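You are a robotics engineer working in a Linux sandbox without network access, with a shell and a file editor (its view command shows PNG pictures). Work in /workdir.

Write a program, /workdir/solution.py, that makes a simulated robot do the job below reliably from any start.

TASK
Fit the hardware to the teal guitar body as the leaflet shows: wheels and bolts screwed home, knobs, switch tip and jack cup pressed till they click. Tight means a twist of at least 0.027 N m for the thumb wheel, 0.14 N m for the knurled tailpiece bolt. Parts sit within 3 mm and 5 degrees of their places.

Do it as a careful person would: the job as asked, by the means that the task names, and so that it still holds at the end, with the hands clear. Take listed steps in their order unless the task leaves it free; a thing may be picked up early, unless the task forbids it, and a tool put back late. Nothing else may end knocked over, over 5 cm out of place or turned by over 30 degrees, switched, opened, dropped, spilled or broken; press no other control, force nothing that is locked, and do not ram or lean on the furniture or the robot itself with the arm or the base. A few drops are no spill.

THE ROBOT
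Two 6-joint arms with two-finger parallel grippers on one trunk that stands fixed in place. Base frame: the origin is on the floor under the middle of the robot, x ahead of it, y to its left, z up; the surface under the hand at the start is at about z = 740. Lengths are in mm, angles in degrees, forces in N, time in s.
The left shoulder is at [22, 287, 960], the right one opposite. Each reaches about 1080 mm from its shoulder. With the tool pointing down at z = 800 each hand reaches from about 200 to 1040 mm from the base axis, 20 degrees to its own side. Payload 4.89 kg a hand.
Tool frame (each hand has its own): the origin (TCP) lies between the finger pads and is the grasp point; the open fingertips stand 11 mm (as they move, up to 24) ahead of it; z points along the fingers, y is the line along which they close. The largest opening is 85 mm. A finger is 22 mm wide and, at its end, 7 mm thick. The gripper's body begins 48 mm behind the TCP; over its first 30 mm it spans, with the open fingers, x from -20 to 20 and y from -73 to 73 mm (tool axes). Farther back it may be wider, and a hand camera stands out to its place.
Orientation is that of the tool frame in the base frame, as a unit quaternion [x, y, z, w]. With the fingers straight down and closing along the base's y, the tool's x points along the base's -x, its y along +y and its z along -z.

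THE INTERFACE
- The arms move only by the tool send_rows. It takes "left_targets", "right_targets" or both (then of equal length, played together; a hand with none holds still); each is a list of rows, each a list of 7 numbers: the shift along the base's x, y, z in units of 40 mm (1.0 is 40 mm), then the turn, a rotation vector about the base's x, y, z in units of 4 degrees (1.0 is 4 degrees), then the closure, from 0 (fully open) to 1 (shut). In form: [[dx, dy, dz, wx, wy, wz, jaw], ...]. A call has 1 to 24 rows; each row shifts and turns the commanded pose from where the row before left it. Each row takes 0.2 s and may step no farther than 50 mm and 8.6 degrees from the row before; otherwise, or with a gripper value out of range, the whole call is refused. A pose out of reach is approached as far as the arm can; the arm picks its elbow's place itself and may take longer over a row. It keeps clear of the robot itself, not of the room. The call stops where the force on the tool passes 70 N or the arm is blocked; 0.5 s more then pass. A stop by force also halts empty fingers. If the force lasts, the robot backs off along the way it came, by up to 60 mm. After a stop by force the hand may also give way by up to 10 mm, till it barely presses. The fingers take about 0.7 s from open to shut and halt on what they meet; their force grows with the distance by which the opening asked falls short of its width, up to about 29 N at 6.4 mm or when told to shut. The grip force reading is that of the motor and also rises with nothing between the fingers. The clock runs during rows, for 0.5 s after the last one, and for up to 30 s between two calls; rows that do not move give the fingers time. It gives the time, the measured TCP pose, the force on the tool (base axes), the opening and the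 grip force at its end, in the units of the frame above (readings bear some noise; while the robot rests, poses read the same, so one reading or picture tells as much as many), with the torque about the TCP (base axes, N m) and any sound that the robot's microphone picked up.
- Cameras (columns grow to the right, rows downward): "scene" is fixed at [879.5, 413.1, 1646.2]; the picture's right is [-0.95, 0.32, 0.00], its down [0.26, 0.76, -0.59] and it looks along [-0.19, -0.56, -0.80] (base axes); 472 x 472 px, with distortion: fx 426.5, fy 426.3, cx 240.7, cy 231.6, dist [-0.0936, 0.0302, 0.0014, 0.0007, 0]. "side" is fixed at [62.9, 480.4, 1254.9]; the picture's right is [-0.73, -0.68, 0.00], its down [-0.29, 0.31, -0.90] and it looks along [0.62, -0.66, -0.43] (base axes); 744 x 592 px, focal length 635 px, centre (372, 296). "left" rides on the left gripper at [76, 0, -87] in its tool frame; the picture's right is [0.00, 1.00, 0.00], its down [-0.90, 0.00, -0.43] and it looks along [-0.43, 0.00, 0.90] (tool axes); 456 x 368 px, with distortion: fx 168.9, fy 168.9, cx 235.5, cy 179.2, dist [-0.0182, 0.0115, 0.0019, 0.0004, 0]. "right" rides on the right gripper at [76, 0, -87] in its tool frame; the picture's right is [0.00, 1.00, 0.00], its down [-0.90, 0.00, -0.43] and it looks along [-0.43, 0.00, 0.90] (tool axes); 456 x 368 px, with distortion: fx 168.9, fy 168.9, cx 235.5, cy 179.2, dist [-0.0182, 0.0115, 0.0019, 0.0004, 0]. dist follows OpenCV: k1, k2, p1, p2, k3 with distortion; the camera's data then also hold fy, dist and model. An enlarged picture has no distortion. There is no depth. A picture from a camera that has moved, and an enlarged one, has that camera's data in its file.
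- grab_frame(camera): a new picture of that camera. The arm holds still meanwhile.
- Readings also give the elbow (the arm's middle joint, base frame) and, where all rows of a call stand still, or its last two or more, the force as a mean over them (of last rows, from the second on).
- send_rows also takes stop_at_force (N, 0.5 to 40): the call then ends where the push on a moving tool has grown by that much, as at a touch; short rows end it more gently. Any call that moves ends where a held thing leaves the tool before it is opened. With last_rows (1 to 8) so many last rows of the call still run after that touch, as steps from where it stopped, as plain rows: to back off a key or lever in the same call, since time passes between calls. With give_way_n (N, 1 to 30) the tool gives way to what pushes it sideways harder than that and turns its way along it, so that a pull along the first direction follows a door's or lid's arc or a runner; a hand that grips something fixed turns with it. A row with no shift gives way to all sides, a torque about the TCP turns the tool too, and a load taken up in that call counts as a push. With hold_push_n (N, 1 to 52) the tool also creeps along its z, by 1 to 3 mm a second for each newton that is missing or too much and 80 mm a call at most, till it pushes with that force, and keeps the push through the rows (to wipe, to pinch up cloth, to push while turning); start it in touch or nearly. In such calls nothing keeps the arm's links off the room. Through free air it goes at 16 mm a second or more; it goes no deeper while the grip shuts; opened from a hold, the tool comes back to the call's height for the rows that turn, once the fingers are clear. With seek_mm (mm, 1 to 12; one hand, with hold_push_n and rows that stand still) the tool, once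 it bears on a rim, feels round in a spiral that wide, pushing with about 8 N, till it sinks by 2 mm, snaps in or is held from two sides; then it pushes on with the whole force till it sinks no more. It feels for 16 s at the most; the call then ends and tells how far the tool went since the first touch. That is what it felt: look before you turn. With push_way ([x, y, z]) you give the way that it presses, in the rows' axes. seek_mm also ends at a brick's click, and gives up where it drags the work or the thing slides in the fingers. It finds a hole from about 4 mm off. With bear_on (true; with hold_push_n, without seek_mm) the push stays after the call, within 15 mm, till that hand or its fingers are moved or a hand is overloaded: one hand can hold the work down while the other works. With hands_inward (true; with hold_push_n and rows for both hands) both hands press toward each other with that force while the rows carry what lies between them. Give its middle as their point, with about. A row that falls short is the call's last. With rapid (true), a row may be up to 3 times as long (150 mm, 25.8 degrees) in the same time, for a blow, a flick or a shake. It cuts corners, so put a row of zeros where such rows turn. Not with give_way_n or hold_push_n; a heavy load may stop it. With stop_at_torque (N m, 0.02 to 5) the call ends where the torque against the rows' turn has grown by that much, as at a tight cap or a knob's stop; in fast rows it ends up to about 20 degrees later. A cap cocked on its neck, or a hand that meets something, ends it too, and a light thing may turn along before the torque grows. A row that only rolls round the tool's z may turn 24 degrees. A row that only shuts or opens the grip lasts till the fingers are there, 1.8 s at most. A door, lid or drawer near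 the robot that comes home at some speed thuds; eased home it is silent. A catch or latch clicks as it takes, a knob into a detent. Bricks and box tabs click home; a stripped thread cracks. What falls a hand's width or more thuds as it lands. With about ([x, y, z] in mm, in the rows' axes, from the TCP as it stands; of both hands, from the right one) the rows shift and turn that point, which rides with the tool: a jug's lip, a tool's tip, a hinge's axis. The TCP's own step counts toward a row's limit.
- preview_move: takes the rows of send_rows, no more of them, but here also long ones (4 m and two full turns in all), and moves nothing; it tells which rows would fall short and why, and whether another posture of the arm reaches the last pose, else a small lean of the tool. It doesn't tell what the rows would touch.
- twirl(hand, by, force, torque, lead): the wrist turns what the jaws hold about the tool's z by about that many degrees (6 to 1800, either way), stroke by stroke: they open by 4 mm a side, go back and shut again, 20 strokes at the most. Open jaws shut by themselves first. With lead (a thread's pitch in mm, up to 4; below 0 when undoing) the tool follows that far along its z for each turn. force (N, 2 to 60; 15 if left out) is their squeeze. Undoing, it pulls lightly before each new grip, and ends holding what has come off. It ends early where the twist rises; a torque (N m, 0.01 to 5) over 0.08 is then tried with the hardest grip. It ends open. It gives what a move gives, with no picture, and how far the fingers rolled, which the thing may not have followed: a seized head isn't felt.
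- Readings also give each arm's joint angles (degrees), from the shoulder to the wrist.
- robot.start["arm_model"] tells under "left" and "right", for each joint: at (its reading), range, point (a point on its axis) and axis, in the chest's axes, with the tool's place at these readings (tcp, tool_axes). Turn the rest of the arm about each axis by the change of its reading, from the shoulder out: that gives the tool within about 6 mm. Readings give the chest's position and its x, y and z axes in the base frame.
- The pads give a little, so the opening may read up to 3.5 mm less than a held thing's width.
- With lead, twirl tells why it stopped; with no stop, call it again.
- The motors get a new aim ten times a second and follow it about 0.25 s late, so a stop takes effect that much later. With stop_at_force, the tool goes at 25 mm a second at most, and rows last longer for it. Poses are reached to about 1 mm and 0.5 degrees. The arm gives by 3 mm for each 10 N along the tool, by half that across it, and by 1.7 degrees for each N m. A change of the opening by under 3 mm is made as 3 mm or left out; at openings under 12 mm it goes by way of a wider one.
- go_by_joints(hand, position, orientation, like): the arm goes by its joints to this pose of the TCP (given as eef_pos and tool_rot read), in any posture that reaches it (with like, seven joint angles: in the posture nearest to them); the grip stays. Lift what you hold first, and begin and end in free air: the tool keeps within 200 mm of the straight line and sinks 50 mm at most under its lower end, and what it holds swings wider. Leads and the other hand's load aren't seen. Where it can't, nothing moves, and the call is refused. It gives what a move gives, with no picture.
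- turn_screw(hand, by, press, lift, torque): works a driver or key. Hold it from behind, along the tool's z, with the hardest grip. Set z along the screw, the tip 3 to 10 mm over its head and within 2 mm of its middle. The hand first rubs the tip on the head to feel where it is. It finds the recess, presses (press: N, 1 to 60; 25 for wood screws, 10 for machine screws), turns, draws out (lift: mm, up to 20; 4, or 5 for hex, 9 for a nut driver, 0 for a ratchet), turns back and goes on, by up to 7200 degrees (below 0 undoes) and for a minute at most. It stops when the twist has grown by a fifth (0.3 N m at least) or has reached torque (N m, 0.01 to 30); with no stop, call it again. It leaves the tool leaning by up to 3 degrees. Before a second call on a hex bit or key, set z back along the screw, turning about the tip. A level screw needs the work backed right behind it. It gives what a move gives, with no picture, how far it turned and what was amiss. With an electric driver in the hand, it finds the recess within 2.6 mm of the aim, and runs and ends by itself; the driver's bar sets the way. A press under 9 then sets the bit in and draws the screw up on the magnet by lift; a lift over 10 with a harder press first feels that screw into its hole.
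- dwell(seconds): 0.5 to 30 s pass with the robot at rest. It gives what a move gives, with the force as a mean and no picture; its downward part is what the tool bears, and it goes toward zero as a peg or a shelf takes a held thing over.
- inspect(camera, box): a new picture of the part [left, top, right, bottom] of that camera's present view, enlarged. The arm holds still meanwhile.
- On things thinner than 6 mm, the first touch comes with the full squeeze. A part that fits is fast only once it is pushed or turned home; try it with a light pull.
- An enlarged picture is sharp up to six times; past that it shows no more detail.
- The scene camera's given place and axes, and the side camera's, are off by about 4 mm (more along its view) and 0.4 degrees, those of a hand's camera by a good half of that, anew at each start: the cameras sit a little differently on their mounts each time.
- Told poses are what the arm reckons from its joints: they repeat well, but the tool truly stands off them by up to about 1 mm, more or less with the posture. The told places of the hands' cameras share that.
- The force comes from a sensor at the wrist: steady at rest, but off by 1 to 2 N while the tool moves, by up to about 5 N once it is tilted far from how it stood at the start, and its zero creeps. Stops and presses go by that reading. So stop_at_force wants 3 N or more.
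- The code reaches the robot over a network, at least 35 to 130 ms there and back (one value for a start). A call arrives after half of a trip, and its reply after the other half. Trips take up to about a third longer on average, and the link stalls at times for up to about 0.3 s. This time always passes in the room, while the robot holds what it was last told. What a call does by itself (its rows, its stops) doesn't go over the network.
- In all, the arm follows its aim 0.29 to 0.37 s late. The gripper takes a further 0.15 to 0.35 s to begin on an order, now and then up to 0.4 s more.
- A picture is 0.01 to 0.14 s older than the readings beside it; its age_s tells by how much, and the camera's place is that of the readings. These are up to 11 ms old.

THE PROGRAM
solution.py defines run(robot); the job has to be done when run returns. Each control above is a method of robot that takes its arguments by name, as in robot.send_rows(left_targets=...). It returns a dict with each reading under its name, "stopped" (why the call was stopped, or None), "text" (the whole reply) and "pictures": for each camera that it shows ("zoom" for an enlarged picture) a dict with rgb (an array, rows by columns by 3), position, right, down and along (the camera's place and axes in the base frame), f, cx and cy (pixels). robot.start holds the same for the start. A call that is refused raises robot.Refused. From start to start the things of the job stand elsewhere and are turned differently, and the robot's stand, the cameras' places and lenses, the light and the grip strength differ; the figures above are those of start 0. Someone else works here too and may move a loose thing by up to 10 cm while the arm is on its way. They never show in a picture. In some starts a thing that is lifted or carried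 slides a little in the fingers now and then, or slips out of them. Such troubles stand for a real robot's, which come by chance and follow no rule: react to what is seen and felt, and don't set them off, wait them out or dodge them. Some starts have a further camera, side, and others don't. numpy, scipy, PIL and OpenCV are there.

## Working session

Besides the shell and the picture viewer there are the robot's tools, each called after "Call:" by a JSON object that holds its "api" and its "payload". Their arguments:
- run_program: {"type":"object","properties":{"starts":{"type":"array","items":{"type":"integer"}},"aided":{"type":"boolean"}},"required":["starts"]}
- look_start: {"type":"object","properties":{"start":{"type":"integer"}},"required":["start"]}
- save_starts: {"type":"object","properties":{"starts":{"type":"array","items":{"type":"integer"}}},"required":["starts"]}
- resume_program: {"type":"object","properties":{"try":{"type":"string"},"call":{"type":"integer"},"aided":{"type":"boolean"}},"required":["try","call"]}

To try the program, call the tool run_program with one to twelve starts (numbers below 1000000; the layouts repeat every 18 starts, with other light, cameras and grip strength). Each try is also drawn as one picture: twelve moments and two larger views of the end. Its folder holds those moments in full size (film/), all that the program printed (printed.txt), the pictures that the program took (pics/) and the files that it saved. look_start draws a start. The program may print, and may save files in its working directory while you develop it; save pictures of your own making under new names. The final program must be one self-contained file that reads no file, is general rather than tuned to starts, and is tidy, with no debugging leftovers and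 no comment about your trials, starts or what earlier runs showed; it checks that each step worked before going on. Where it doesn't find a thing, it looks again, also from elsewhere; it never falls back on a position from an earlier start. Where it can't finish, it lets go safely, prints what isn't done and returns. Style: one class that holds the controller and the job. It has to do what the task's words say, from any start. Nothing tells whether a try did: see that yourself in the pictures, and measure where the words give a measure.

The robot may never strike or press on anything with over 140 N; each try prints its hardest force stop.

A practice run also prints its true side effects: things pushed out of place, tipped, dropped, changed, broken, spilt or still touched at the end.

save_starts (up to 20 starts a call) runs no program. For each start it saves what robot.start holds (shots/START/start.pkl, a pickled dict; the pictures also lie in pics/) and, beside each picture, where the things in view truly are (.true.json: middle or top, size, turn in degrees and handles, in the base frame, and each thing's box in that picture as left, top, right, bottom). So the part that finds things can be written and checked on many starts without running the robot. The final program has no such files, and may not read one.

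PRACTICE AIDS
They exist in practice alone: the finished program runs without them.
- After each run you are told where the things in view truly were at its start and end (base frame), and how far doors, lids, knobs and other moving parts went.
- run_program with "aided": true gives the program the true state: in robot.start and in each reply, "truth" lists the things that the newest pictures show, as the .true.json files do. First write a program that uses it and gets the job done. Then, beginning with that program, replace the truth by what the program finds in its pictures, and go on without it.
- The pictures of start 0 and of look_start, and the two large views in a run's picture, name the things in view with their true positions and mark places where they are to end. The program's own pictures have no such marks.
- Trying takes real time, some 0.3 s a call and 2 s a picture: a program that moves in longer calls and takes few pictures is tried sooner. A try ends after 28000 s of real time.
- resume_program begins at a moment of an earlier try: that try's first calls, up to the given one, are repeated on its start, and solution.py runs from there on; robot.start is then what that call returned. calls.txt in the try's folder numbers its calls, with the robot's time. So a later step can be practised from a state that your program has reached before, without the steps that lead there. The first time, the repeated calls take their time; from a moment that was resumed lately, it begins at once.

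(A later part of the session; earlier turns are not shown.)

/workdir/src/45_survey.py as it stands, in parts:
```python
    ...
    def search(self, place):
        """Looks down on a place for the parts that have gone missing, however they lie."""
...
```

Call:
{"api": "run_program", "payload": {"starts": [252,253,254,255,256,257,258,259,260,261,262,263]}}

```text
start 252: the program ran to its end; ended at 1237 s after 723 calls; force stops 0; side effects: none; picture: runs/035_start252/film.png
truly, at the start (base frame, mm): cream pickup middle [913.0, -495.0, 754.0], turned -41.0 degrees; cream pickup middle [796.0, -477.0, 754.0], turned 98.0 degrees; six-saddle bridge middle [513.0, -372.0, 746.0], turned 170.0 degrees; tailpiece middle [630.0, -509.0, 746.0], turned 146.0 degrees; cream switch ring middle [682.0, 145.0, 765.0], turned -90.0 degrees; thumb wheel middle [730.0, 170.0, 766.0], turned -90.0 degrees; knurled tailpiece bolt middle [845.0, 170.0, 758.0], turned -90.0 degrees; orange ribbed knob middle [575.0, 171.0, 748.0], turned -162.0 degrees; black ribbed knob middle [577.0, 100.0, 748.0], turned -2.0 degrees; thumb wheel middle [743.0, 132.0, 758.0], turned -95.0 degrees; knurled tailpiece bolt middle [845.0, 120.0, 758.0], turned -90.0 degrees; orange ribbed knob middle [918.0, 149.0, 748.0], turned 89.0 degrees; black ribbed knob middle [697.0, 211.0, 748.0], turned 80.0 degrees; cream switch tip middle [672.0, 116.0, 761.0], turned 73.0 degrees; jack cup middle [785.0, 120.0, 759.0], turned -90.0 degrees; teal guitar body middle [710.0, -173.0, 775.0], turned -90.0 degrees
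truly, at the end (base frame, mm): cream pickup middle [710.0, -258.0, 783.0], turned -89.0 degrees; cream pickup middle [710.0, -162.0, 783.0], turned 90.0 degrees; six-saddle bridge middle [710.0, -120.0, 799.0], turned 90.0 degrees; tailpiece middle [710.0, -74.0, 791.0], turned 90.0 degrees; cream switch ring middle [793.0, -320.0, 786.0], turned -120.0 degrees; thumb wheel middle [747.0, -120.0, 790.0], turned -86.0 degrees; knurled tailpiece bolt middle [751.0, -74.0, 791.0], turned -108.0 degrees; orange ribbed knob middle [612.0, -140.0, 796.0], turned -164.0 degrees; black ribbed knob middle [625.0, -62.0, 796.0], turned -3.0 degrees; thumb wheel middle [673.0, -120.0, 790.0], turned -125.0 degrees; knurled tailpiece bolt middle [669.0, -74.0, 791.0], turned -106.0 degrees; orange ribbed knob middle [585.0, -95.0, 796.0], turned 89.0 degrees; black ribbed knob middle [598.0, -17.0, 796.0], turned 168.0 degrees; cream switch tip middle [793.0, -320.0, 805.0], turned 165.0 degrees; jack cup middle [665.0, 8.0, 781.0], turned -89.0 degrees; black plug middle [600.0, 409.0, 746.0], turned 129.0 degrees

start 253: the program ran to its end; ended at 1280 s after 710 calls; force stops 0; side effects: none; picture: runs/035_start253/film.png
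truly, at the start (base frame, mm): cream pickup middle [873.0, -621.0, 754.0], turned 106.0 degrees; cream pickup middle [734.0, -644.0, 754.0], turned 8.0 degrees; six-saddle bridge middle [652.0, -620.0, 746.0], turned 119.0 degrees; tailpiece middle [554.0, -608.0, 746.0], turned -44.0 degrees; cream switch ring middle [682.0, -5.0, 765.0], turned -90.0 degrees; thumb wheel middle [730.0, 20.0, 766.0], turned -90.0 degrees; knurled tailpiece bolt middle [845.0, 20.0, 758.0], turned -90.0 degrees; orange ribbed knob middle [609.0, -46.0, 748.0], turned -67.0 degrees; black ribbed knob middle [925.0, 44.0, 748.0], turned -29.0 degrees; thumb wheel middle [730.0, -30.0, 766.0], turned -90.0 degrees; knurled tailpiece bolt middle [845.0, -30.0, 758.0], turned -90.0 degrees; orange ribbed knob middle [592.0, 79.0, 748.0], turned -108.0 degrees; black ribbed knob middle [534.0, -53.0, 748.0], turned 16.0 degrees; cream switch tip middle [784.0, -9.0, 761.0], turned -136.0 degrees; jack cup middle [785.0, -30.0, 759.0], turned -90.0 degrees; black lead middle [619.0, 166.0, 743.0]
truly, at the end (base frame, mm): cream pickup middle [710.0, -408.0, 783.0], turned 90.0 degrees; cream pickup middle [709.0, -311.0, 783.0], turned 90.0 degrees; six-saddle bridge middle [709.0, -270.0, 799.0], turned 90.0 degrees; tailpiece middle [709.0, -224.0, 791.0], turned -90.0 degrees; cream switch ring middle [793.0, -469.0, 786.0], turned -90.0 degrees; thumb wheel middle [746.0, -270.0, 790.0], turned -90.0 degrees; knurled tailpiece bolt middle [750.0, -224.0, 791.0], turned -108.0 degrees; orange ribbed knob middle [611.0, -290.0, 796.0], turned -69.0 degrees; black ribbed knob middle [597.0, -167.0, 796.0], turned -29.0 degrees; thumb wheel middle [672.0, -270.0, 790.0], turned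 -90.0 degrees; knurled tailpiece bolt middle [668.0, -224.0, 791.0], turned -107.0 degrees; orange ribbed knob middle [584.0, -245.0, 796.0], turned -106.0 degrees; black ribbed knob middle [624.0, -212.0, 796.0], turned 15.0 degrees; cream switch tip middle [793.0, -469.0, 805.0], turned 119.0 degrees; jack cup middle [664.0, -142.0, 781.0], turned -89.0 degrees; black plug middle [600.0, 259.0, 746.0], turned 129.0 degrees

start 254: the program ran to its end; ended at 1415 s after 821 calls; force stops 0; side effects: none; picture: runs/035_start254/film.png
truly, at the start (base frame, mm): cream pickup middle [970.0, -472.0, 754.0], turned 99.0 degrees; cream pickup middle [864.0, -493.0, 754.0], turned -79.0 degrees; six-saddle bridge middle [761.0, -510.0, 746.0], turned 178.0 degrees; tailpiece middle [655.0, -495.0, 746.0], turned 64.0 degrees; cream switch ring middle [732.0, 145.0, 765.0], turned -90.0 degrees; thumb wheel middle [780.0, 170.0, 766.0], turned -90.0 degrees; knurled tailpiece bolt middle [895.0, 170.0, 758.0], turned -90.0 degrees; orange ribbed knob middle [647.0, 216.0, 748.0], turned 86.0 degrees; black ribbed knob middle [583.0, 115.0, 748.0], turned 81.0 degrees; thumb wheel middle [780.0, 120.0, 766.0], turned -90.0 degrees; knurled tailpiece bolt middle [895.0, 120.0, 758.0], turned -90.0 degrees; orange ribbed knob middle [855.0, 228.0, 748.0], turned -128.0 degrees; black ribbed knob middle [566.0, -35.0, 748.0], turned 79.0 degrees; cream switch tip middle [731.0, 109.0, 761.0], turned -98.0 degrees; jack cup middle [835.0, 120.0, 759.0], turned -90.0 degrees; black lead middle [669.0, 316.0, 743.0]
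truly, at the end (base frame, mm): cream pickup middle [760.0, -258.0, 783.0], turned 90.0 degrees; cream pickup middle [760.0, -162.0, 783.0], turned -90.0 degrees; six-saddle bridge middle [760.0, -120.0, 799.0], turned 90.0 degrees; tailpiece middle [760.0, -74.0, 791.0], turned 90.0 degrees; cream switch ring middle [843.0, -319.0, 786.0], turned -120.0 degrees; thumb wheel middle [797.0, -120.0, 790.0], turned -89.0 degrees; knurled tailpiece bolt middle [801.0, -74.0, 791.0], turned -109.0 degrees; orange ribbed knob middle [662.0, -140.0, 796.0], turned 85.0 degrees; black ribbed knob middle [648.0, -17.0, 796.0], turned 80.0 degrees; thumb wheel middle [723.0, -120.0, 790.0], turned -89.0 degrees; knurled tailpiece bolt middle [719.0, -74.0, 791.0], turned -108.0 degrees; orange ribbed knob middle [635.0, -95.0, 796.0], turned -130.0 degrees; black ribbed knob middle [675.0, -62.0, 796.0], turned 76.0 degrees; cream switch tip middle [843.0, -319.0, 805.0], turned -162.0 degrees; jack cup middle [715.0, 8.0, 781.0], turned -89.0 degrees; black plug middle [650.0, 409.0, 746.0], turned 129.0 degrees

start 255: the program ran to its end; ended at 1254 s after 695 calls; force stops 0; side effects: none; picture: runs/035_start255/film.png
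truly, at the start (base frame, mm): cream pickup middle [948.0, -609.0, 754.0], turned -87.0 degrees; cream pickup middle [840.0, -592.0, 754.0], turned 150.0 degrees; six-saddle bridge middle [730.0, -600.0, 746.0], turned -150.0 degrees; tailpiece middle [639.0, -585.0, 746.0], turned 4.0 degrees; cream switch ring middle [732.0, 45.0, 765.0], turned -90.0 degrees; thumb wheel middle [780.0, 70.0, 766.0], turned -90.0 degrees; knurled tailpiece bolt middle [895.0, 70.0, 758.0], turned -90.0 degrees; orange ribbed knob middle [620.0, 18.0, 748.0], turned -88.0 degrees; black ribbed knob middle [992.0, 94.0, 748.0], turned 118.0 degrees; thumb wheel middle [780.0, 20.0, 766.0], turned -90.0 degrees; knurled tailpiece bolt middle [895.0, 20.0, 758.0], turned -90.0 degrees; orange ribbed knob middle [630.0, 90.0, 748.0], turned 75.0 degrees; black ribbed knob middle [678.0, 2.0, 748.0], turned -142.0 degrees; cream switch tip middle [763.0, 4.0, 761.0], turned 155.0 degrees; jack cup middle [835.0, 20.0, 759.0], turned -90.0 degrees; black lead middle [669.0, 216.0, 743.0]
truly, at the end (base frame, mm): cream pickup middle [760.0, -358.0, 783.0], turned -90.0 degrees; cream pickup middle [760.0, -262.0, 783.0], turned 90.0 degrees; six-saddle bridge middle [760.0, -221.0, 799.0], turned -90.0 degrees; tailpiece middle [760.0, -175.0, 791.0], turned 90.0 degrees; cream switch ring middle [843.0, -420.0, 786.0], turned -90.0 degrees; thumb wheel middle [797.0, -220.0, 790.0], turned -90.0 degrees; knurled tailpiece bolt middle [801.0, -174.0, 791.0], turned -108.0 degrees; orange ribbed knob middle [662.0, -240.0, 796.0], turned -89.0 degrees; black ribbed knob middle [648.0, -117.0, 796.0], turned 118.0 degrees; thumb wheel middle [723.0, -220.0, 790.0], turned -105.0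 degrees; knurled tailpiece bolt middle [719.0, -174.0, 791.0], turned -108.0 degrees; orange ribbed knob middle [635.0, -195.0, 796.0], turned 75.0 degrees; black ribbed knob middle [675.0, -162.0, 796.0], turned -139.0 degrees; cream switch tip middle [843.0, -420.0, 805.0], turned -154.0 degrees; jack cup middle [715.0, -92.0, 781.0], turned -90.0 degrees; black plug middle [650.0, 309.0, 746.0], turned 129.0 degrees

start 256: the program ran to its end; ended at 1220 s after 713 calls; force stops 0; side effects: none; picture: runs/035_start256/film.png
truly, at the start (base frame, mm): cream pickup middle [929.0, -606.0, 754.0], turned 153.0 degrees; cream pickup middle [799.0, -593.0, 754.0], turned -7.0 degrees; six-saddle bridge middle [565.0, -589.0, 746.0], turned -120.0 degrees; tailpiece middle [679.0, -618.0, 746.0], turned -96.0 degrees; cream switch ring middle [682.0, 45.0, 765.0], turned -90.0 degrees; thumb wheel middle [730.0, 70.0, 766.0], turned -90.0 degrees; knurled tailpiece bolt middle [845.0, 70.0, 758.0], turned -90.0 degrees; orange ribbed knob middle [580.0, 122.0, 748.0], turned 134.0 degrees; black ribbed knob middle [571.0, 57.0, 748.0], turned -80.0 degrees; thumb wheel middle [730.0, 20.0, 766.0], turned -90.0 degrees; knurled tailpiece bolt middle [845.0, 20.0, 758.0], turned -90.0 degrees; orange ribbed knob middle [800.0, 136.0, 748.0], turned -98.0 degrees; black ribbed knob middle [748.0, 140.0, 748.0], turned 171.0 degrees; cream switch tip middle [670.0, 22.0, 761.0], turned -136.0 degrees; jack cup middle [785.0, 20.0, 759.0], turned -90.0 degrees; teal guitar body middle [710.0, -273.0, 775.0], turned -90.0 degrees
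truly, at the end (base frame, mm): cream pickup middle [710.0, -358.0, 783.0], turned 90.0 degrees; cream pickup middle [710.0, -262.0, 783.0], turned -90.0 degrees; six-saddle bridge middle [710.0, -220.0, 799.0], turned -90.0 degrees; tailpiece middle [710.0, -174.0, 791.0], turned -90.0 degrees; cream switch ring middle [793.0, -419.0, 786.0], turned -120.0 degrees; thumb wheel middle [747.0, -220.0, 790.0], turned -90.0 degrees; knurled tailpiece bolt middle [751.0, -174.0, 791.0], turned -111.0 degrees; orange ribbed knob middle [612.0, -240.0, 796.0], turned 135.0 degrees; black ribbed knob middle [625.0, -162.0, 796.0], turned -79.0 degrees; thumb wheel middle [673.0, -220.0, 790.0], turned -90.0 degrees; knurled tailpiece bolt middle [669.0, -174.0, 791.0], turned -107.0 degrees; orange ribbed knob middle [585.0, -195.0, 796.0], turned -100.0 degrees; black ribbed knob middle [598.0, -117.0, 796.0], turned 168.0 degrees; cream switch tip middle [793.0, -420.0, 805.0], turned 158.0 degrees; jack cup middle [664.0, -92.0, 781.0], turned -91.0 degrees; black plug middle [600.0, 309.0, 746.0], turned 129.0 degrees

start 257: the program ran to its end; ended at 1263 s after 746 calls; force stops 0; side effects: none; picture: runs/035_start257/film.png
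truly, at the start (base frame, mm): cream pickup middle [811.0, -547.0, 754.0], turned 80.0 degrees; cream pickup middle [651.0, -548.0, 754.0], turned 24.0 degrees; six-saddle bridge middle [551.0, -530.0, 746.0], turned 94.0 degrees; tailpiece middle [479.0, -594.0, 746.0], turned -53.0 degrees; cream switch ring middle [582.0, 95.0, 765.0], turned -90.0 degrees; thumb wheel middle [630.0, 120.0, 766.0], turned -90.0 degrees; knurled tailpiece bolt middle [745.0, 120.0, 758.0], turned -90.0 degrees; orange ribbed knob middle [443.0, 159.0, 748.0], turned -6.0 degrees; black ribbed knob middle [515.0, 162.0, 748.0], turned -138.0 degrees; thumb wheel middle [630.0, 70.0, 766.0], turned -90.0 degrees; knurled tailpiece bolt middle [745.0, 70.0, 758.0], turned -90.0 degrees; orange ribbed knob middle [415.0, -99.0, 748.0], turned 130.0 degrees; black ribbed knob middle [453.0, 47.0, 748.0], turned -26.0 degrees; cream switch tip middle [597.0, 51.0, 761.0], turned -57.0 degrees; jack cup middle [685.0, 70.0, 759.0], turned -90.0 degrees; teal guitar body middle [610.0, -223.0, 775.0], turned -90.0 degrees
truly, at the end (base frame, mm): cream pickup middle [610.0, -309.0, 783.0], turned 90.0 degrees; cream pickup middle [610.0, -213.0, 783.0], turned 90.0 degrees; six-saddle bridge middle [610.0, -171.0, 799.0], turned 90.0 degrees; tailpiece middle [609.0, -126.0, 791.0], turned -90.0 degrees; cream switch ring middle [693.0, -372.0, 786.0], turned -90.0 degrees; thumb wheel middle [646.0, -171.0, 790.0], turned -90.0 degrees; knurled tailpiece bolt middle [650.0, -125.0, 791.0], turned -102.0 degrees; orange ribbed knob middle [484.0, -147.0, 796.0], turned -7.0 degrees; black ribbed knob middle [497.0, -69.0, 796.0], turned -136.0 degrees; thumb wheel middle [572.0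, -171.0, 790.0], turned -90.0 degrees; knurled tailpiece bolt middle [568.0, -125.0, 791.0], turned -104.0 degrees; orange ribbed knob middle [511.0, -192.0, 796.0], turned 132.0 degrees; black ribbed knob middle [524.0, -113.0, 796.0], turned -26.0 degrees; cream switch tip middle [693.0, -371.0, 805.0], turned 163.0 degrees; jack cup middle [564.0, -43.0, 781.0], turned -89.0 degrees; black plug middle [500.0, 359.0, 746.0], turned 129.0 degrees

start 258: the program ran to its end; ended at 1249 s after 719 calls; force stops 0; side effects: none; picture: runs/035_start258/film.png
truly, at the start (base frame, mm): cream pickup middle [903.0, -602.0, 754.0], turned -16.0 degrees; cream pickup middle [811.0, -571.0, 754.0], turned -132.0 degrees; six-saddle bridge middle [562.0, -598.0, 746.0], turned -162.0 degrees; tailpiece middle [658.0, -570.0, 746.0], turned 129.0 degrees; cream switch ring middle [682.0, 45.0, 765.0], turned -90.0 degrees; thumb wheel middle [730.0, 70.0, 766.0], turned -90.0 degrees; knurled tailpiece bolt middle [845.0, 70.0, 758.0], turned -90.0 degrees; orange ribbed knob middle [546.0, 133.0, 748.0], turned 135.0 degrees; black ribbed knob middle [609.0, 66.0, 748.0], turned -140.0 degrees; thumb wheel middle [726.0, 34.0, 762.0], turned -96.0 degrees; knurled tailpiece bolt middle [845.0, 20.0, 758.0], turned -90.0 degrees; orange ribbed knob middle [613.0, 130.0, 748.0], turned 52.0 degrees; black ribbed knob middle [611.0, 10.0, 748.0], turned -40.0 degrees; cream switch tip middle [801.0, 89.0, 762.0], turned 85.0 degrees; jack cup middle [785.0, 20.0, 759.0], turned -90.0 degrees; black lead middle [619.0, 216.0, 743.0]
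truly, at the end (base frame, mm): cream pickup middle [709.0, -358.0, 783.0], turned 90.0 degrees; cream pickup middle [709.0, -262.0, 783.0], turned -90.0 degrees; six-saddle bridge middle [710.0, -219.0, 799.0], turned -90.0 degrees; tailpiece middle [709.0, -174.0, 791.0], turned 90.0 degrees; cream switch ring middle [793.0, -419.0, 786.0], turned -72.0 degrees; thumb wheel middle [747.0, -220.0, 790.0], turned -75.0 degrees; knurled tailpiece bolt middle [750.0, -174.0, 791.0], turned -106.0 degrees; orange ribbed knob middle [585.0, -195.0, 796.0], turned 135.0 degrees; black ribbed knob middle [597.0, -117.0, 796.0], turned -138.0 degrees; thumb wheel middle [673.0, -220.0, 790.0], turned -21.0 degrees; knurled tailpiece bolt middle [668.0, -174.0, 791.0], turned -108.0 degrees; orange ribbed knob middle [612.0, -240.0, 796.0], turned 49.0 degrees; black ribbed knob middle [624.0, -162.0, 796.0], turned -44.0 degrees; cream switch tip middle [793.0, -420.0, 805.0], turned -59.0 degrees; jack cup middle [664.0, -92.0, 781.0], turned -90.0 degrees; black plug middle [600.0, 309.0, 746.0], turned 129.0 degrees

start 259: the program ran to its end; ended at 1208 s after 685 calls; force stops 0; side effects: none; picture: runs/035_start259/film.png
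truly, at the start (base frame, mm): cream pickup middle [946.0, -520.0, 754.0], turned -149.0 degrees; cream pickup middle [781.0, -653.0, 754.0], turned 98.0 degrees; six-saddle bridge middle [556.0, -607.0, 746.0], turned 55.0 degrees; tailpiece middle [597.0, -698.0, 746.0], turned 117.0 degrees; cream switch ring middle [682.0, -5.0, 765.0], turned -90.0 degrees; thumb wheel middle [730.0, 20.0, 766.0], turned -90.0 degrees; knurled tailpiece bolt middle [845.0, 20.0, 758.0], turned -90.0 degrees; orange ribbed knob middle [516.0, -31.0, 748.0], turned -88.0 degrees; black ribbed knob middle [887.0, 71.0, 748.0], turned 117.0 degrees; thumb wheel middle [730.0, -30.0, 766.0], turned -90.0 degrees; knurled tailpiece bolt middle [845.0, -30.0, 758.0], turned -90.0 degrees; orange ribbed knob middle [545.0, 124.0, 748.0], turned -102.0 degrees; black ribbed knob middle [604.0, 49.0, 748.0], turned 150.0 degrees; cream switch tip middle [805.0, 18.0, 761.0], turned -112.0 degrees; jack cup middle [785.0, -30.0, 759.0], turned -90.0 degrees; teal guitar body middle [710.0, -322.0, 775.0], turned -90.0 degrees
truly, at the end (base frame, mm): cream pickup middle [710.0, -312.0, 783.0], turned -90.0 degrees; cream pickup middle [710.0, -408.0, 783.0], turned 90.0 degrees; six-saddle bridge middle [709.0, -270.0, 799.0], turned 90.0 degrees; tailpiece middle [709.0, -224.0, 791.0], turned 90.0 degrees; cream switch ring middle [793.0, -470.0, 786.0], turned -90.0 degrees; thumb wheel middle [746.0, -270.0, 790.0], turned -90.0 degrees; knurled tailpiece bolt middle [750.0, -224.0, 791.0], turned -107.0 degrees; orange ribbed knob middle [611.0, -290.0, 796.0], turned -87.0 degrees; black ribbed knob middle [597.0, -167.0, 796.0], turned 116.0 degrees; thumb wheel middle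 [672.0, -270.0, 790.0], turned -90.0 degrees; knurled tailpiece bolt middle [668.0, -224.0, 791.0], turned -108.0 degrees; orange ribbed knob middle [584.0, -245.0, 796.0], turned -105.0 degrees; black ribbed knob middle [624.0, -212.0, 796.0], turned 150.0 degrees; cream switch tip middle [793.0, -470.0, 805.0], turned 155.0 degrees; jack cup middle [664.0, -142.0, 781.0], turned -90.0 degrees; black plug middle [600.0, 259.0, 746.0], turned 129.0 degrees

start 260: the program ran to its end; ended at 1290 s after 737 calls; force stops 0; side effects: none; picture: runs/035_start260/film.png
truly, at the start (base frame, mm): cream pickup middle [782.0, -448.0, 754.0], turned -81.0 degrees; cream pickup middle [995.0, -433.0, 754.0], turned -114.0 degrees; six-saddle bridge middle [870.0, -505.0, 746.0], turned 102.0 degrees; tailpiece middle [638.0, -500.0, 746.0], turned -85.0 degrees; cream switch ring middle [732.0, 145.0, 765.0], turned -90.0 degrees; thumb wheel middle [780.0, 170.0, 766.0], turned -90.0 degrees; knurled tailpiece bolt middle [895.0, 170.0, 758.0], turned -90.0 degrees; orange ribbed knob middle [657.0, 150.0, 748.0], turned -109.0 degrees; black ribbed knob middle [816.0, 290.0, 748.0], turned -83.0 degrees; thumb wheel middle [780.0, 120.0, 766.0], turned -90.0 degrees; knurled tailpiece bolt middle [895.0, 120.0, 758.0], turned -90.0 degrees; orange ribbed knob middle [590.0, 113.0, 748.0], turned 109.0 degrees; black ribbed knob middle [907.0, 213.0, 748.0], turned 76.0 degrees; cream switch tip middle [761.0, 150.0, 761.0], turned -4.0 degrees; jack cup middle [835.0, 120.0, 759.0], turned -90.0 degrees; teal guitar body middle [760.0, -172.0, 775.0], turned -90.0 degrees
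truly, at the end (base frame, mm): cream pickup middle [759.0, -162.0, 783.0], turned -90.0 degrees; cream pickup middle [759.0, -258.0, 783.0], turned -90.0 degrees; six-saddle bridge middle [760.0, -119.0, 799.0], turned 90.0 degrees; tailpiece middle [760.0, -74.0, 791.0], turned -90.0 degrees; cream switch ring middle [843.0, -319.0, 786.0], turned -90.0 degrees; thumb wheel middle [797.0, -120.0, 790.0], turned -105.0 degrees; knurled tailpiece bolt middle [801.0, -74.0, 791.0], turned -111.0 degrees; orange ribbed knob middle [635.0, -95.0, 796.0], turned -106.0 degrees; black ribbed knob middle [648.0, -17.0, 796.0], turned -80.0 degrees; thumb wheel middle [723.0, -120.0, 790.0], turned -75.0 degrees; knurled tailpiece bolt middle [719.0, -74.0, 791.0], turned -108.0 degrees; orange ribbed knob middle [662.0, -140.0, 796.0], turned 107.0 degrees; black ribbed knob middle [675.0, -62.0, 796.0], turned 2.0 degrees; cream switch tip middle [843.0, -320.0, 805.0], turned -161.0 degrees; jack cup middle [714.0, 8.0, 781.0], turned -90.0 degrees; black plug middle [650.0, 409.0, 746.0], turned 129.0 degrees

start 261: the program ran to its end; ended at 1262 s after 725 calls; force stops 0; side effects: none; picture: runs/035_start261/film.png
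truly, at the start (base frame, mm): cream pickup middle [857.0, -498.0, 754.0], turned -90.0 degrees; cream pickup middle [853.0, -579.0, 754.0], turned 17.0 degrees; six-saddle bridge middle [607.0, -525.0, 746.0], turned -156.0 degrees; tailpiece middle [704.0, -538.0, 746.0], turned -102.0 degrees; cream switch ring middle [732.0, 95.0, 765.0], turned -90.0 degrees; thumb wheel middle [780.0, 120.0, 766.0], turned -90.0 degrees; knurled tailpiece bolt middle [895.0, 120.0, 758.0], turned -90.0 degrees; orange ribbed knob middle [656.0, 111.0, 748.0], turned -147.0 degrees; black ribbed knob middle [588.0, 236.0, 748.0], turned -121.0 degrees; thumb wheel middle [780.0, 70.0, 766.0], turned -90.0 degrees; knurled tailpiece bolt middle [895.0, 70.0, 758.0], turned -90.0 degrees; orange ribbed knob middle [608.0, 111.0, 748.0], turned -20.0 degrees; black ribbed knob middle [564.0, -35.0, 748.0], turned 134.0 degrees; cream switch tip middle [756.0, 137.0, 761.0], turned 0.0 degrees; jack cup middle [835.0, 70.0, 759.0], turned -90.0 degrees; black lead middle [669.0, 266.0, 743.0]
truly, at the end (base frame, mm): cream pickup middle [760.0, -211.0, 783.0], turned -90.0 degrees; cream pickup middle [760.0, -307.0, 783.0], turned 90.0 degrees; six-saddle bridge middle [760.0, -169.0, 799.0], turned -90.0 degrees; tailpiece middle [760.0, -123.0, 791.0], turned -90.0 degrees; cream switch ring middle [844.0, -369.0, 786.0], turned -89.0 degrees; thumb wheel middle [797.0, -169.0, 790.0], turned -89.0 degrees; knurled tailpiece bolt middle [801.0, -123.0, 791.0], turned -118.0 degrees; orange ribbed knob middle [662.0, -189.0, 796.0], turned -146.0 degrees; black ribbed knob middle [647.0, -66.0, 796.0], turned -121.0 degrees; thumb wheel middle [723.0, -169.0, 790.0],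 turned -89.0 degrees; knurled tailpiece bolt middle [719.0, -123.0, 791.0], turned -109.0 degrees; orange ribbed knob middle [635.0, -144.0, 796.0], turned -17.0 degrees; black ribbed knob middle [675.0, -111.0, 796.0], turned 135.0 degrees; cream switch tip middle [843.0, -369.0, 805.0], turned 163.0 degrees; jack cup middle [714.0, -41.0, 781.0], turned -89.0 degrees; black plug middle [650.0, 359.0, 746.0], turned 129.0 degrees

start 262: the program ran to its end; ended at 1453 s after 825 calls; force stops 0; side effects: none; picture: runs/035_start262/film.png
truly, at the start (base frame, mm): cream pickup middle [744.0, -493.0, 754.0], turned -126.0 degrees; cream pickup middle [850.0, -497.0, 754.0], turned 167.0 degrees; six-saddle bridge middle [590.0, -465.0, 746.0], turned 123.0 degrees; tailpiece middle [609.0, -539.0, 746.0], turned -79.0 degrees; cream switch ring middle [682.0, 145.0, 765.0], turned -90.0 degrees; thumb wheel middle [730.0, 170.0, 766.0], turned -90.0 degrees; knurled tailpiece bolt middle [845.0, 170.0, 758.0], turned -90.0 degrees; orange ribbed knob middle [610.0, 163.0, 748.0], turned -13.0 degrees; black ribbed knob middle [517.0, 28.0, 748.0], turned -92.0 degrees; thumb wheel middle [730.0, 120.0, 766.0], turned -90.0 degrees; knurled tailpiece bolt middle [845.0, 120.0, 758.0], turned -90.0 degrees; orange ribbed knob middle [595.0, 103.0, 748.0], turned -1.0 degrees; black ribbed knob middle [853.0, 233.0, 748.0], turned -18.0 degrees; cream switch tip middle [785.0, 170.0, 765.0], turned -90.0 degrees; jack cup middle [785.0, 120.0, 759.0], turned -90.0 degrees; teal guitar body middle [710.0, -172.0, 775.0], turned -90.0 degrees
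truly, at the end (base frame, mm): cream pickup middle [709.0, -161.0, 783.0], turned -90.0 degrees; cream pickup middle [710.0, -258.0, 783.0], turned 90.0 degrees; six-saddle bridge middle [710.0, -120.0, 799.0], turned 90.0 degrees; tailpiece middle [709.0, -74.0, 791.0], turned -90.0 degrees; cream switch ring middle [622.0, -225.0, 786.0], turned -6.0 degrees; thumb wheel middle [747.0, -120.0, 790.0], turned -90.0 degrees; knurled tailpiece bolt middle [751.0, -74.0, 791.0], turned -97.0 degrees; orange ribbed knob middle [585.0, -95.0, 796.0], turned -15.0 degrees; black ribbed knob middle [625.0, -62.0, 796.0], turned -92.0 degrees; thumb wheel middle [673.0, -120.0, 790.0], turned -90.0 degrees; knurled tailpiece bolt middle [669.0, -74.0, 791.0], turned -108.0 degrees; orange ribbed knob middle [612.0, -140.0, 796.0], turned -2.0 degrees; black ribbed knob middle [597.0, -17.0, 796.0], turned -16.0 degrees; cream switch tip middle [785.0, 170.0, 765.0], turned -90.0 degrees; jack cup middle [785.0, 120.0, 759.0], turned -90.0 degrees; black plug middle [600.0, 409.0, 746.0], turned 129.0 degrees
Stopped at the switch ring: it lies too awkwardly. Not done: switch ring, switch tip, jack cup.

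start 263: the program ran to its end; ended at 1405 s after 793 calls; force stops 0; side effects: none; picture: runs/035_start263/film.png
truly, at the start (base frame, mm): cream pickup middle [1018.0, -387.0, 754.0], turned 54.0 degrees; cream pickup middle [857.0, -501.0, 754.0], turned -61.0 degrees; six-saddle bridge middle [641.0, -476.0, 746.0], turned -122.0 degrees; tailpiece middle [768.0, -498.0, 746.0], turned -174.0 degrees; cream switch ring middle [732.0, 145.0, 765.0], turned -90.0 degrees; thumb wheel middle [780.0, 170.0, 766.0], turned -90.0 degrees; knurled tailpiece bolt middle [895.0, 170.0, 758.0], turned -90.0 degrees; orange ribbed knob middle [622.0, 266.0, 748.0], turned 154.0 degrees; black ribbed knob middle [564.0, -35.0, 748.0], turned -144.0 degrees; thumb wheel middle [792.0, 126.0, 763.0], turned -85.0 degrees; knurled tailpiece bolt middle [895.0, 120.0, 758.0], turned -90.0 degrees; orange ribbed knob middle [756.0, 83.0, 748.0], turned 162.0 degrees; black ribbed knob middle [634.0, 174.0, 748.0], turned -53.0 degrees; cream switch tip middle [853.0, 169.0, 761.0], turned -62.0 degrees; jack cup middle [835.0, 120.0, 759.0], turned -90.0 degrees; black lead middle [669.0, 316.0, 743.0]
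truly, at the end (base frame, mm): cream pickup middle [760.0, -162.0, 783.0], turned 90.0 degrees; cream pickup middle [760.0, -258.0, 783.0], turned -90.0 degrees; six-saddle bridge middle [760.0, -120.0, 799.0], turned -90.0 degrees; tailpiece middle [760.0, -74.0, 791.0], turned -90.0 degrees; cream switch ring middle [843.0, -320.0, 786.0], turned -90.0 degrees; thumb wheel middle [797.0, -120.0, 790.0], turned -101.0 degrees; knurled tailpiece bolt middle [801.0, -74.0, 791.0], turned -107.0 degrees; orange ribbed knob middle [635.0, -95.0, 796.0], turned 156.0 degrees; black ribbed knob middle [675.0, -62.0, 796.0], turned -142.0 degrees; thumb wheel middle [723.0, -120.0, 790.0], turned -104.0 degrees; knurled tailpiece bolt middle [719.0, -74.0, 791.0], turned -107.0 degrees; orange ribbed knob middle [662.0, -140.0, 796.0], turned -105.0 degrees; black ribbed knob middle [648.0, -17.0, 796.0], turned -50.0 degrees; cream switch tip middle [843.0, -320.0, 805.0], turned 160.0 degrees; jack cup middle [715.0, 8.0, 781.0], turned -92.0 degrees; black plug middle [650.0, 409.0, 746.0], turned 129.0 degrees
```

```bash
cd /workdir; ls runs/035_start262 runs/035_start262/film; ls runs/035_start262/pics | tail -60 | tr '\n' ' '; cat runs/035_start262/printed.txt; sed -n '590,830p' runs/035_start262/calls.txt | cut -c1-140 | head -60
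```

```text
runs/035_start262:
calls.txt
film
film.png
pics
printed.txt
solution.py

runs/035_start262/film:
00_0s.png
01_44s.png
02_112s.png
03_163s.png
04_238s.png
05_333s.png
06_515s.png
07_710s.png
08_922s.png
09_1079s.png
10_1268s.png
11_1453s.png
799_zoom.json 799_zoom.png 800_zoom.json 800_zoom.png 802_zoom.json 802_zoom.png 804_zoom.json 804_zoom.png 806_zoom.json 806_zoom.png 817_zoom.json 817_zoom.png 820_zoom.json 820_zoom.png 822_zoom.json 822_zoom.png 823_zoom.json 823_zoom.png 824_zoom.json 824_zoom.png 825_zoom.json 825_zoom.png 827_zoom.json 827_zoom.png 829_zoom.json 829_zoom.png 838_zoom.json 838_zoom.png 840_zoom.json 840_zoom.png 842_zoom.json 842_zoom.png 843_zoom.json 843_zoom.png 844_zoom.json 844_zoom.png 845_zoom.json 845_zoom.png 847_zoom.json 847_zoom.png 849_zoom.json 849_zoom.png 851_zoom.json 851_zoom.png 863_zoom.json 863_zoom.png 865_zoom.json 865_zoom.png 867_zoom.json 867_zoom.png 868_zoom.json 868_zoom.png 869_zoom.json 869_zoom.png 870_zoom.json 870_zoom.png 872_zoom.json 872_zoom.png 874_zoom.json 874_zoom.png Stopped at the switch ring: it lies too awkwardly. Not done: switch ring, switch tip, jack cup.
590 1046.1 s send_rows
591 1047.9 s send_rows
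592 1049.2 s send_rows
593 1050.8 s send_rows
594 1054.6 s send_rows
595 1054.7 s inspect
596 1055.0 s inspect
597 1056.5 s send_rows
598 1058.3 s send_rows
599 1059.8 s send_rows
600 1061.6 s send_rows
601 1063.0 s send_rows
602 1063.1 s inspect
603 1064.8 s send_rows
604 1066.0 s send_rows
605 1069.4 s send_rows
606 1070.6 s send_rows
607 1070.7 s inspect
608 1074.0 s send_rows
609 1074.1 s inspect
610 1075.4 s send_rows
611 1077.1 s send_rows
612 1078.7 s send_rows
613 1080.2 s send_rows
614 1083.8 s send_rows
615 1083.9 s inspect
616 1084.3 s inspect
617 1085.8 s send_rows
618 1087.9 s send_rows
619 1089.2 s send_rows
620 1090.6 s send_rows
621 1090.8 s inspect
622 1092.5 s send_rows
623 1093.6 s send_rows
624 1097.0 s send_rows
625 1098.2 s send_rows
626 1098.3 s inspect
627 1100.8 s send_rows
628 1100.9 s inspect
629 1102.2 s send_rows
630 1103.9 s send_rows
631 1105.5 s send_rows
632 1107.0 s send_rows
633 1109.8 s send_rows
634 1109.9 s inspect
635 1110.2 s inspect
636 1111.7 s send_rows
637 1113.5 s send_rows
638 1115.0 s send_rows
639 1116.3 s send_rows
640 1117.7 s send_rows
641 1117.9 s inspect
642 1119.6 s send_rows
643 1120.7 s send_rows
644 1124.1 s send_rows
645 1125.3 s send_rows
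646 1125.4 s inspect
647 1129.0 s send_rows
648 1129.1 s inspect
649 1130.4 s send_rows
```

View /workdir/runs/035_start262/film.png

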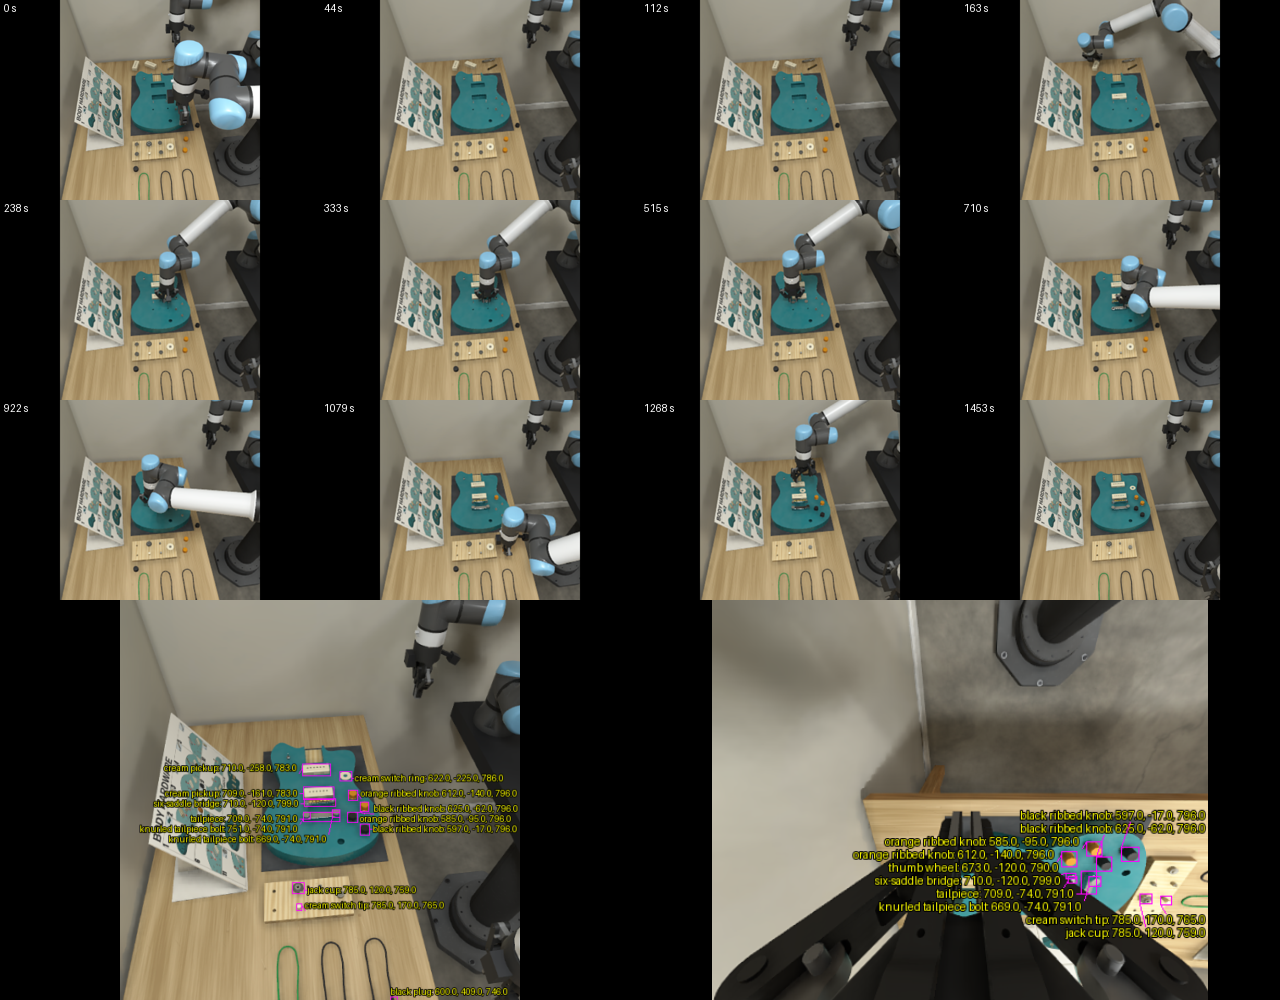

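```bash
cd /workdir && cat > tmp/zs.py <<'E'
import sys,glob,cv2,numpy as np
d,a,b,n,k=sys.argv[1],int(sys.argv[2]),int(sys.argv[3]),int(sys.argv[4]),float(sys.argv[5])
fs=sorted((int(f.split('/')[-1].split('_')[0]),f) for f in glob.glob(f'/workdir/runs/{d}*/pics/*_zoom.png'))
ims=[]
for i,f in fs:
    if a<=i<=b:
        im=cv2.resize(cv2.imread(f),(int(456*k),int(368*k))); cv2.putText(im,str(i),(3,14),0,.5,(0,255,255),1); ims.append(im)
ims+=[ims[0]*0]*(-len(ims)%n)
cv2.imwrite('/workdir/tmp/a.png',np.vstack([np.hstack(ims[i:i+n]) for i in range(0,len(ims),n)]))
E
ls runs/035_start262/pics/*zoom.png | sed 's/.*\///; s/_zoom.png//' | tail -75 | tr '\n' ' '; python tmp/zs.py 035_start262 710 880 9 0.48; sed -n '660,830p' runs/035_start262/calls.txt | awk '{printf "%s:%s%s ", $1, substr($4,1,1), ($4=="inspect"?"":"")}'
```

```text
647 653 658 660 667 668 673 678 680 686 687 693 698 700 707 708 713 718 721 728 729 736 738 740 743 744 745 746 748 750 753 759 765 773 775 777 778 779 780 783 785 793 795 797 798 799 800 802 804 806 817 820 822 823 824 825 827 829 838 840 842 843 844 845 847 849 851 863 865 867 868 869 870 872 874 660:i 661:s 662:s 663:s 664:s 665:i 666:s 667:s 668:i 669:s 670:s 671:s 672:s 673:s 674:s 675:i 676:i 677:s 678:s 679:s 680:s 681:s 682:s 683:i 684:s 685:i 686:s 687:i 688:s 689:i 690:i 691:i 692:i 693:s 694:i 695:s 696:i 697:s 698:s 699:i 700:s 701:s 702:s 703:s 704:s 705:i 706:s 707:s 708:s 709:s 710:s 711:i 712:s 713:s 714:s 715:s 716:s 717:s 718:s 719:i 720:s 721:i 722:s 723:i 724:i 725:i 726:i 727:s 728:i 729:s 730:i 731:s 732:s 733:s 734:s 735:s 736:s 737:s 738:i 739:s 740:i 741:s 742:i 743:i 744:i 745:i 746:s 747:i 748:s 749:i 750:s 751:i 752:s 753:s 754:s 755:s 756:s 757:s 758:s 759:s 760:s 761:s 762:i 763:s 764:i 765:s 766:i 767:i 768:i 769:i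 770:s 771:i 772:s 773:i 774:s 775:s 776:s 777:s 778:s 779:s 780:s 781:s 782:i 783:s 784:i 785:s 786:i 787:i 788:i 789:i 790:s 791:i 792:s 793:i 794:s 795:i 796:s 797:s 798:s 799:s 800:s 801:s 802:s 803:s 804:s 805:s 806:i 807:s 808:i 809:s 810:i 811:i 812:i 813:i 814:s 815:i 816:s 817:i 818:s 819:s 820:s 821:s 822:s 823:s 824:s 825:s 
```

View /workdir/tmp/a.png

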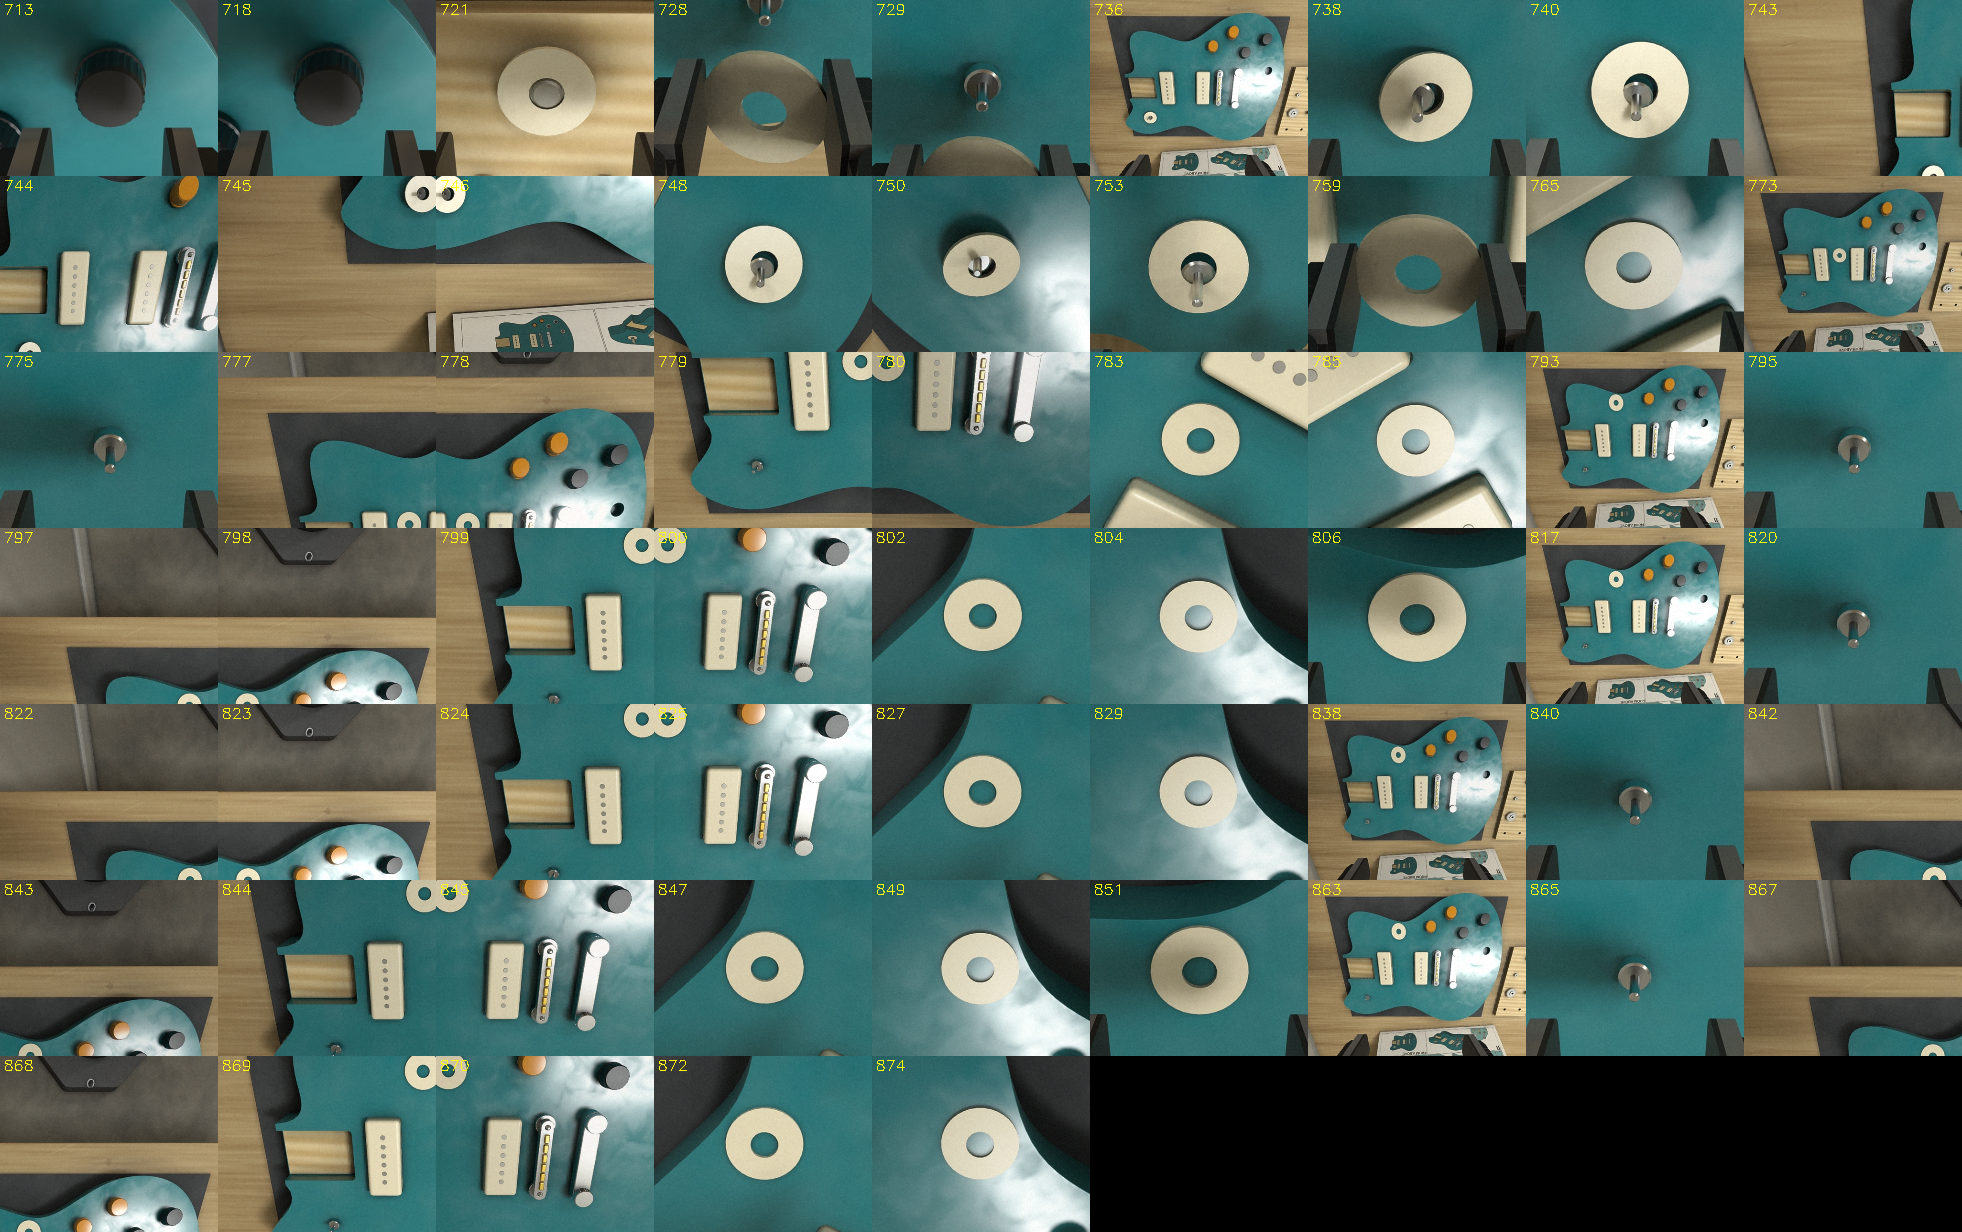

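```bash
cd /workdir && for f in runs/0[0-3]*/log.txt; do python - "$f" <<'E'
import sys,re
L=open(sys.argv[1]).read().split('\n')
for i,l in enumerate(L):
    if 'sight switch ring' in l:
        pl=[x for x in L[max(0,i-8):i] if 'plan' in x]
        if pl and not re.search(r' 78[34]\.\d* *\] 49',pl[-1]):
            print(sys.argv[1][5:18], l[:70], pl[-1][:70])
            for x in L[i+1:i+10]:
                print('      ',x[:150])
                if 'TROUBLE' in x or 'hold' in x: break
E
done | head -120
```

```text
(no output)
```

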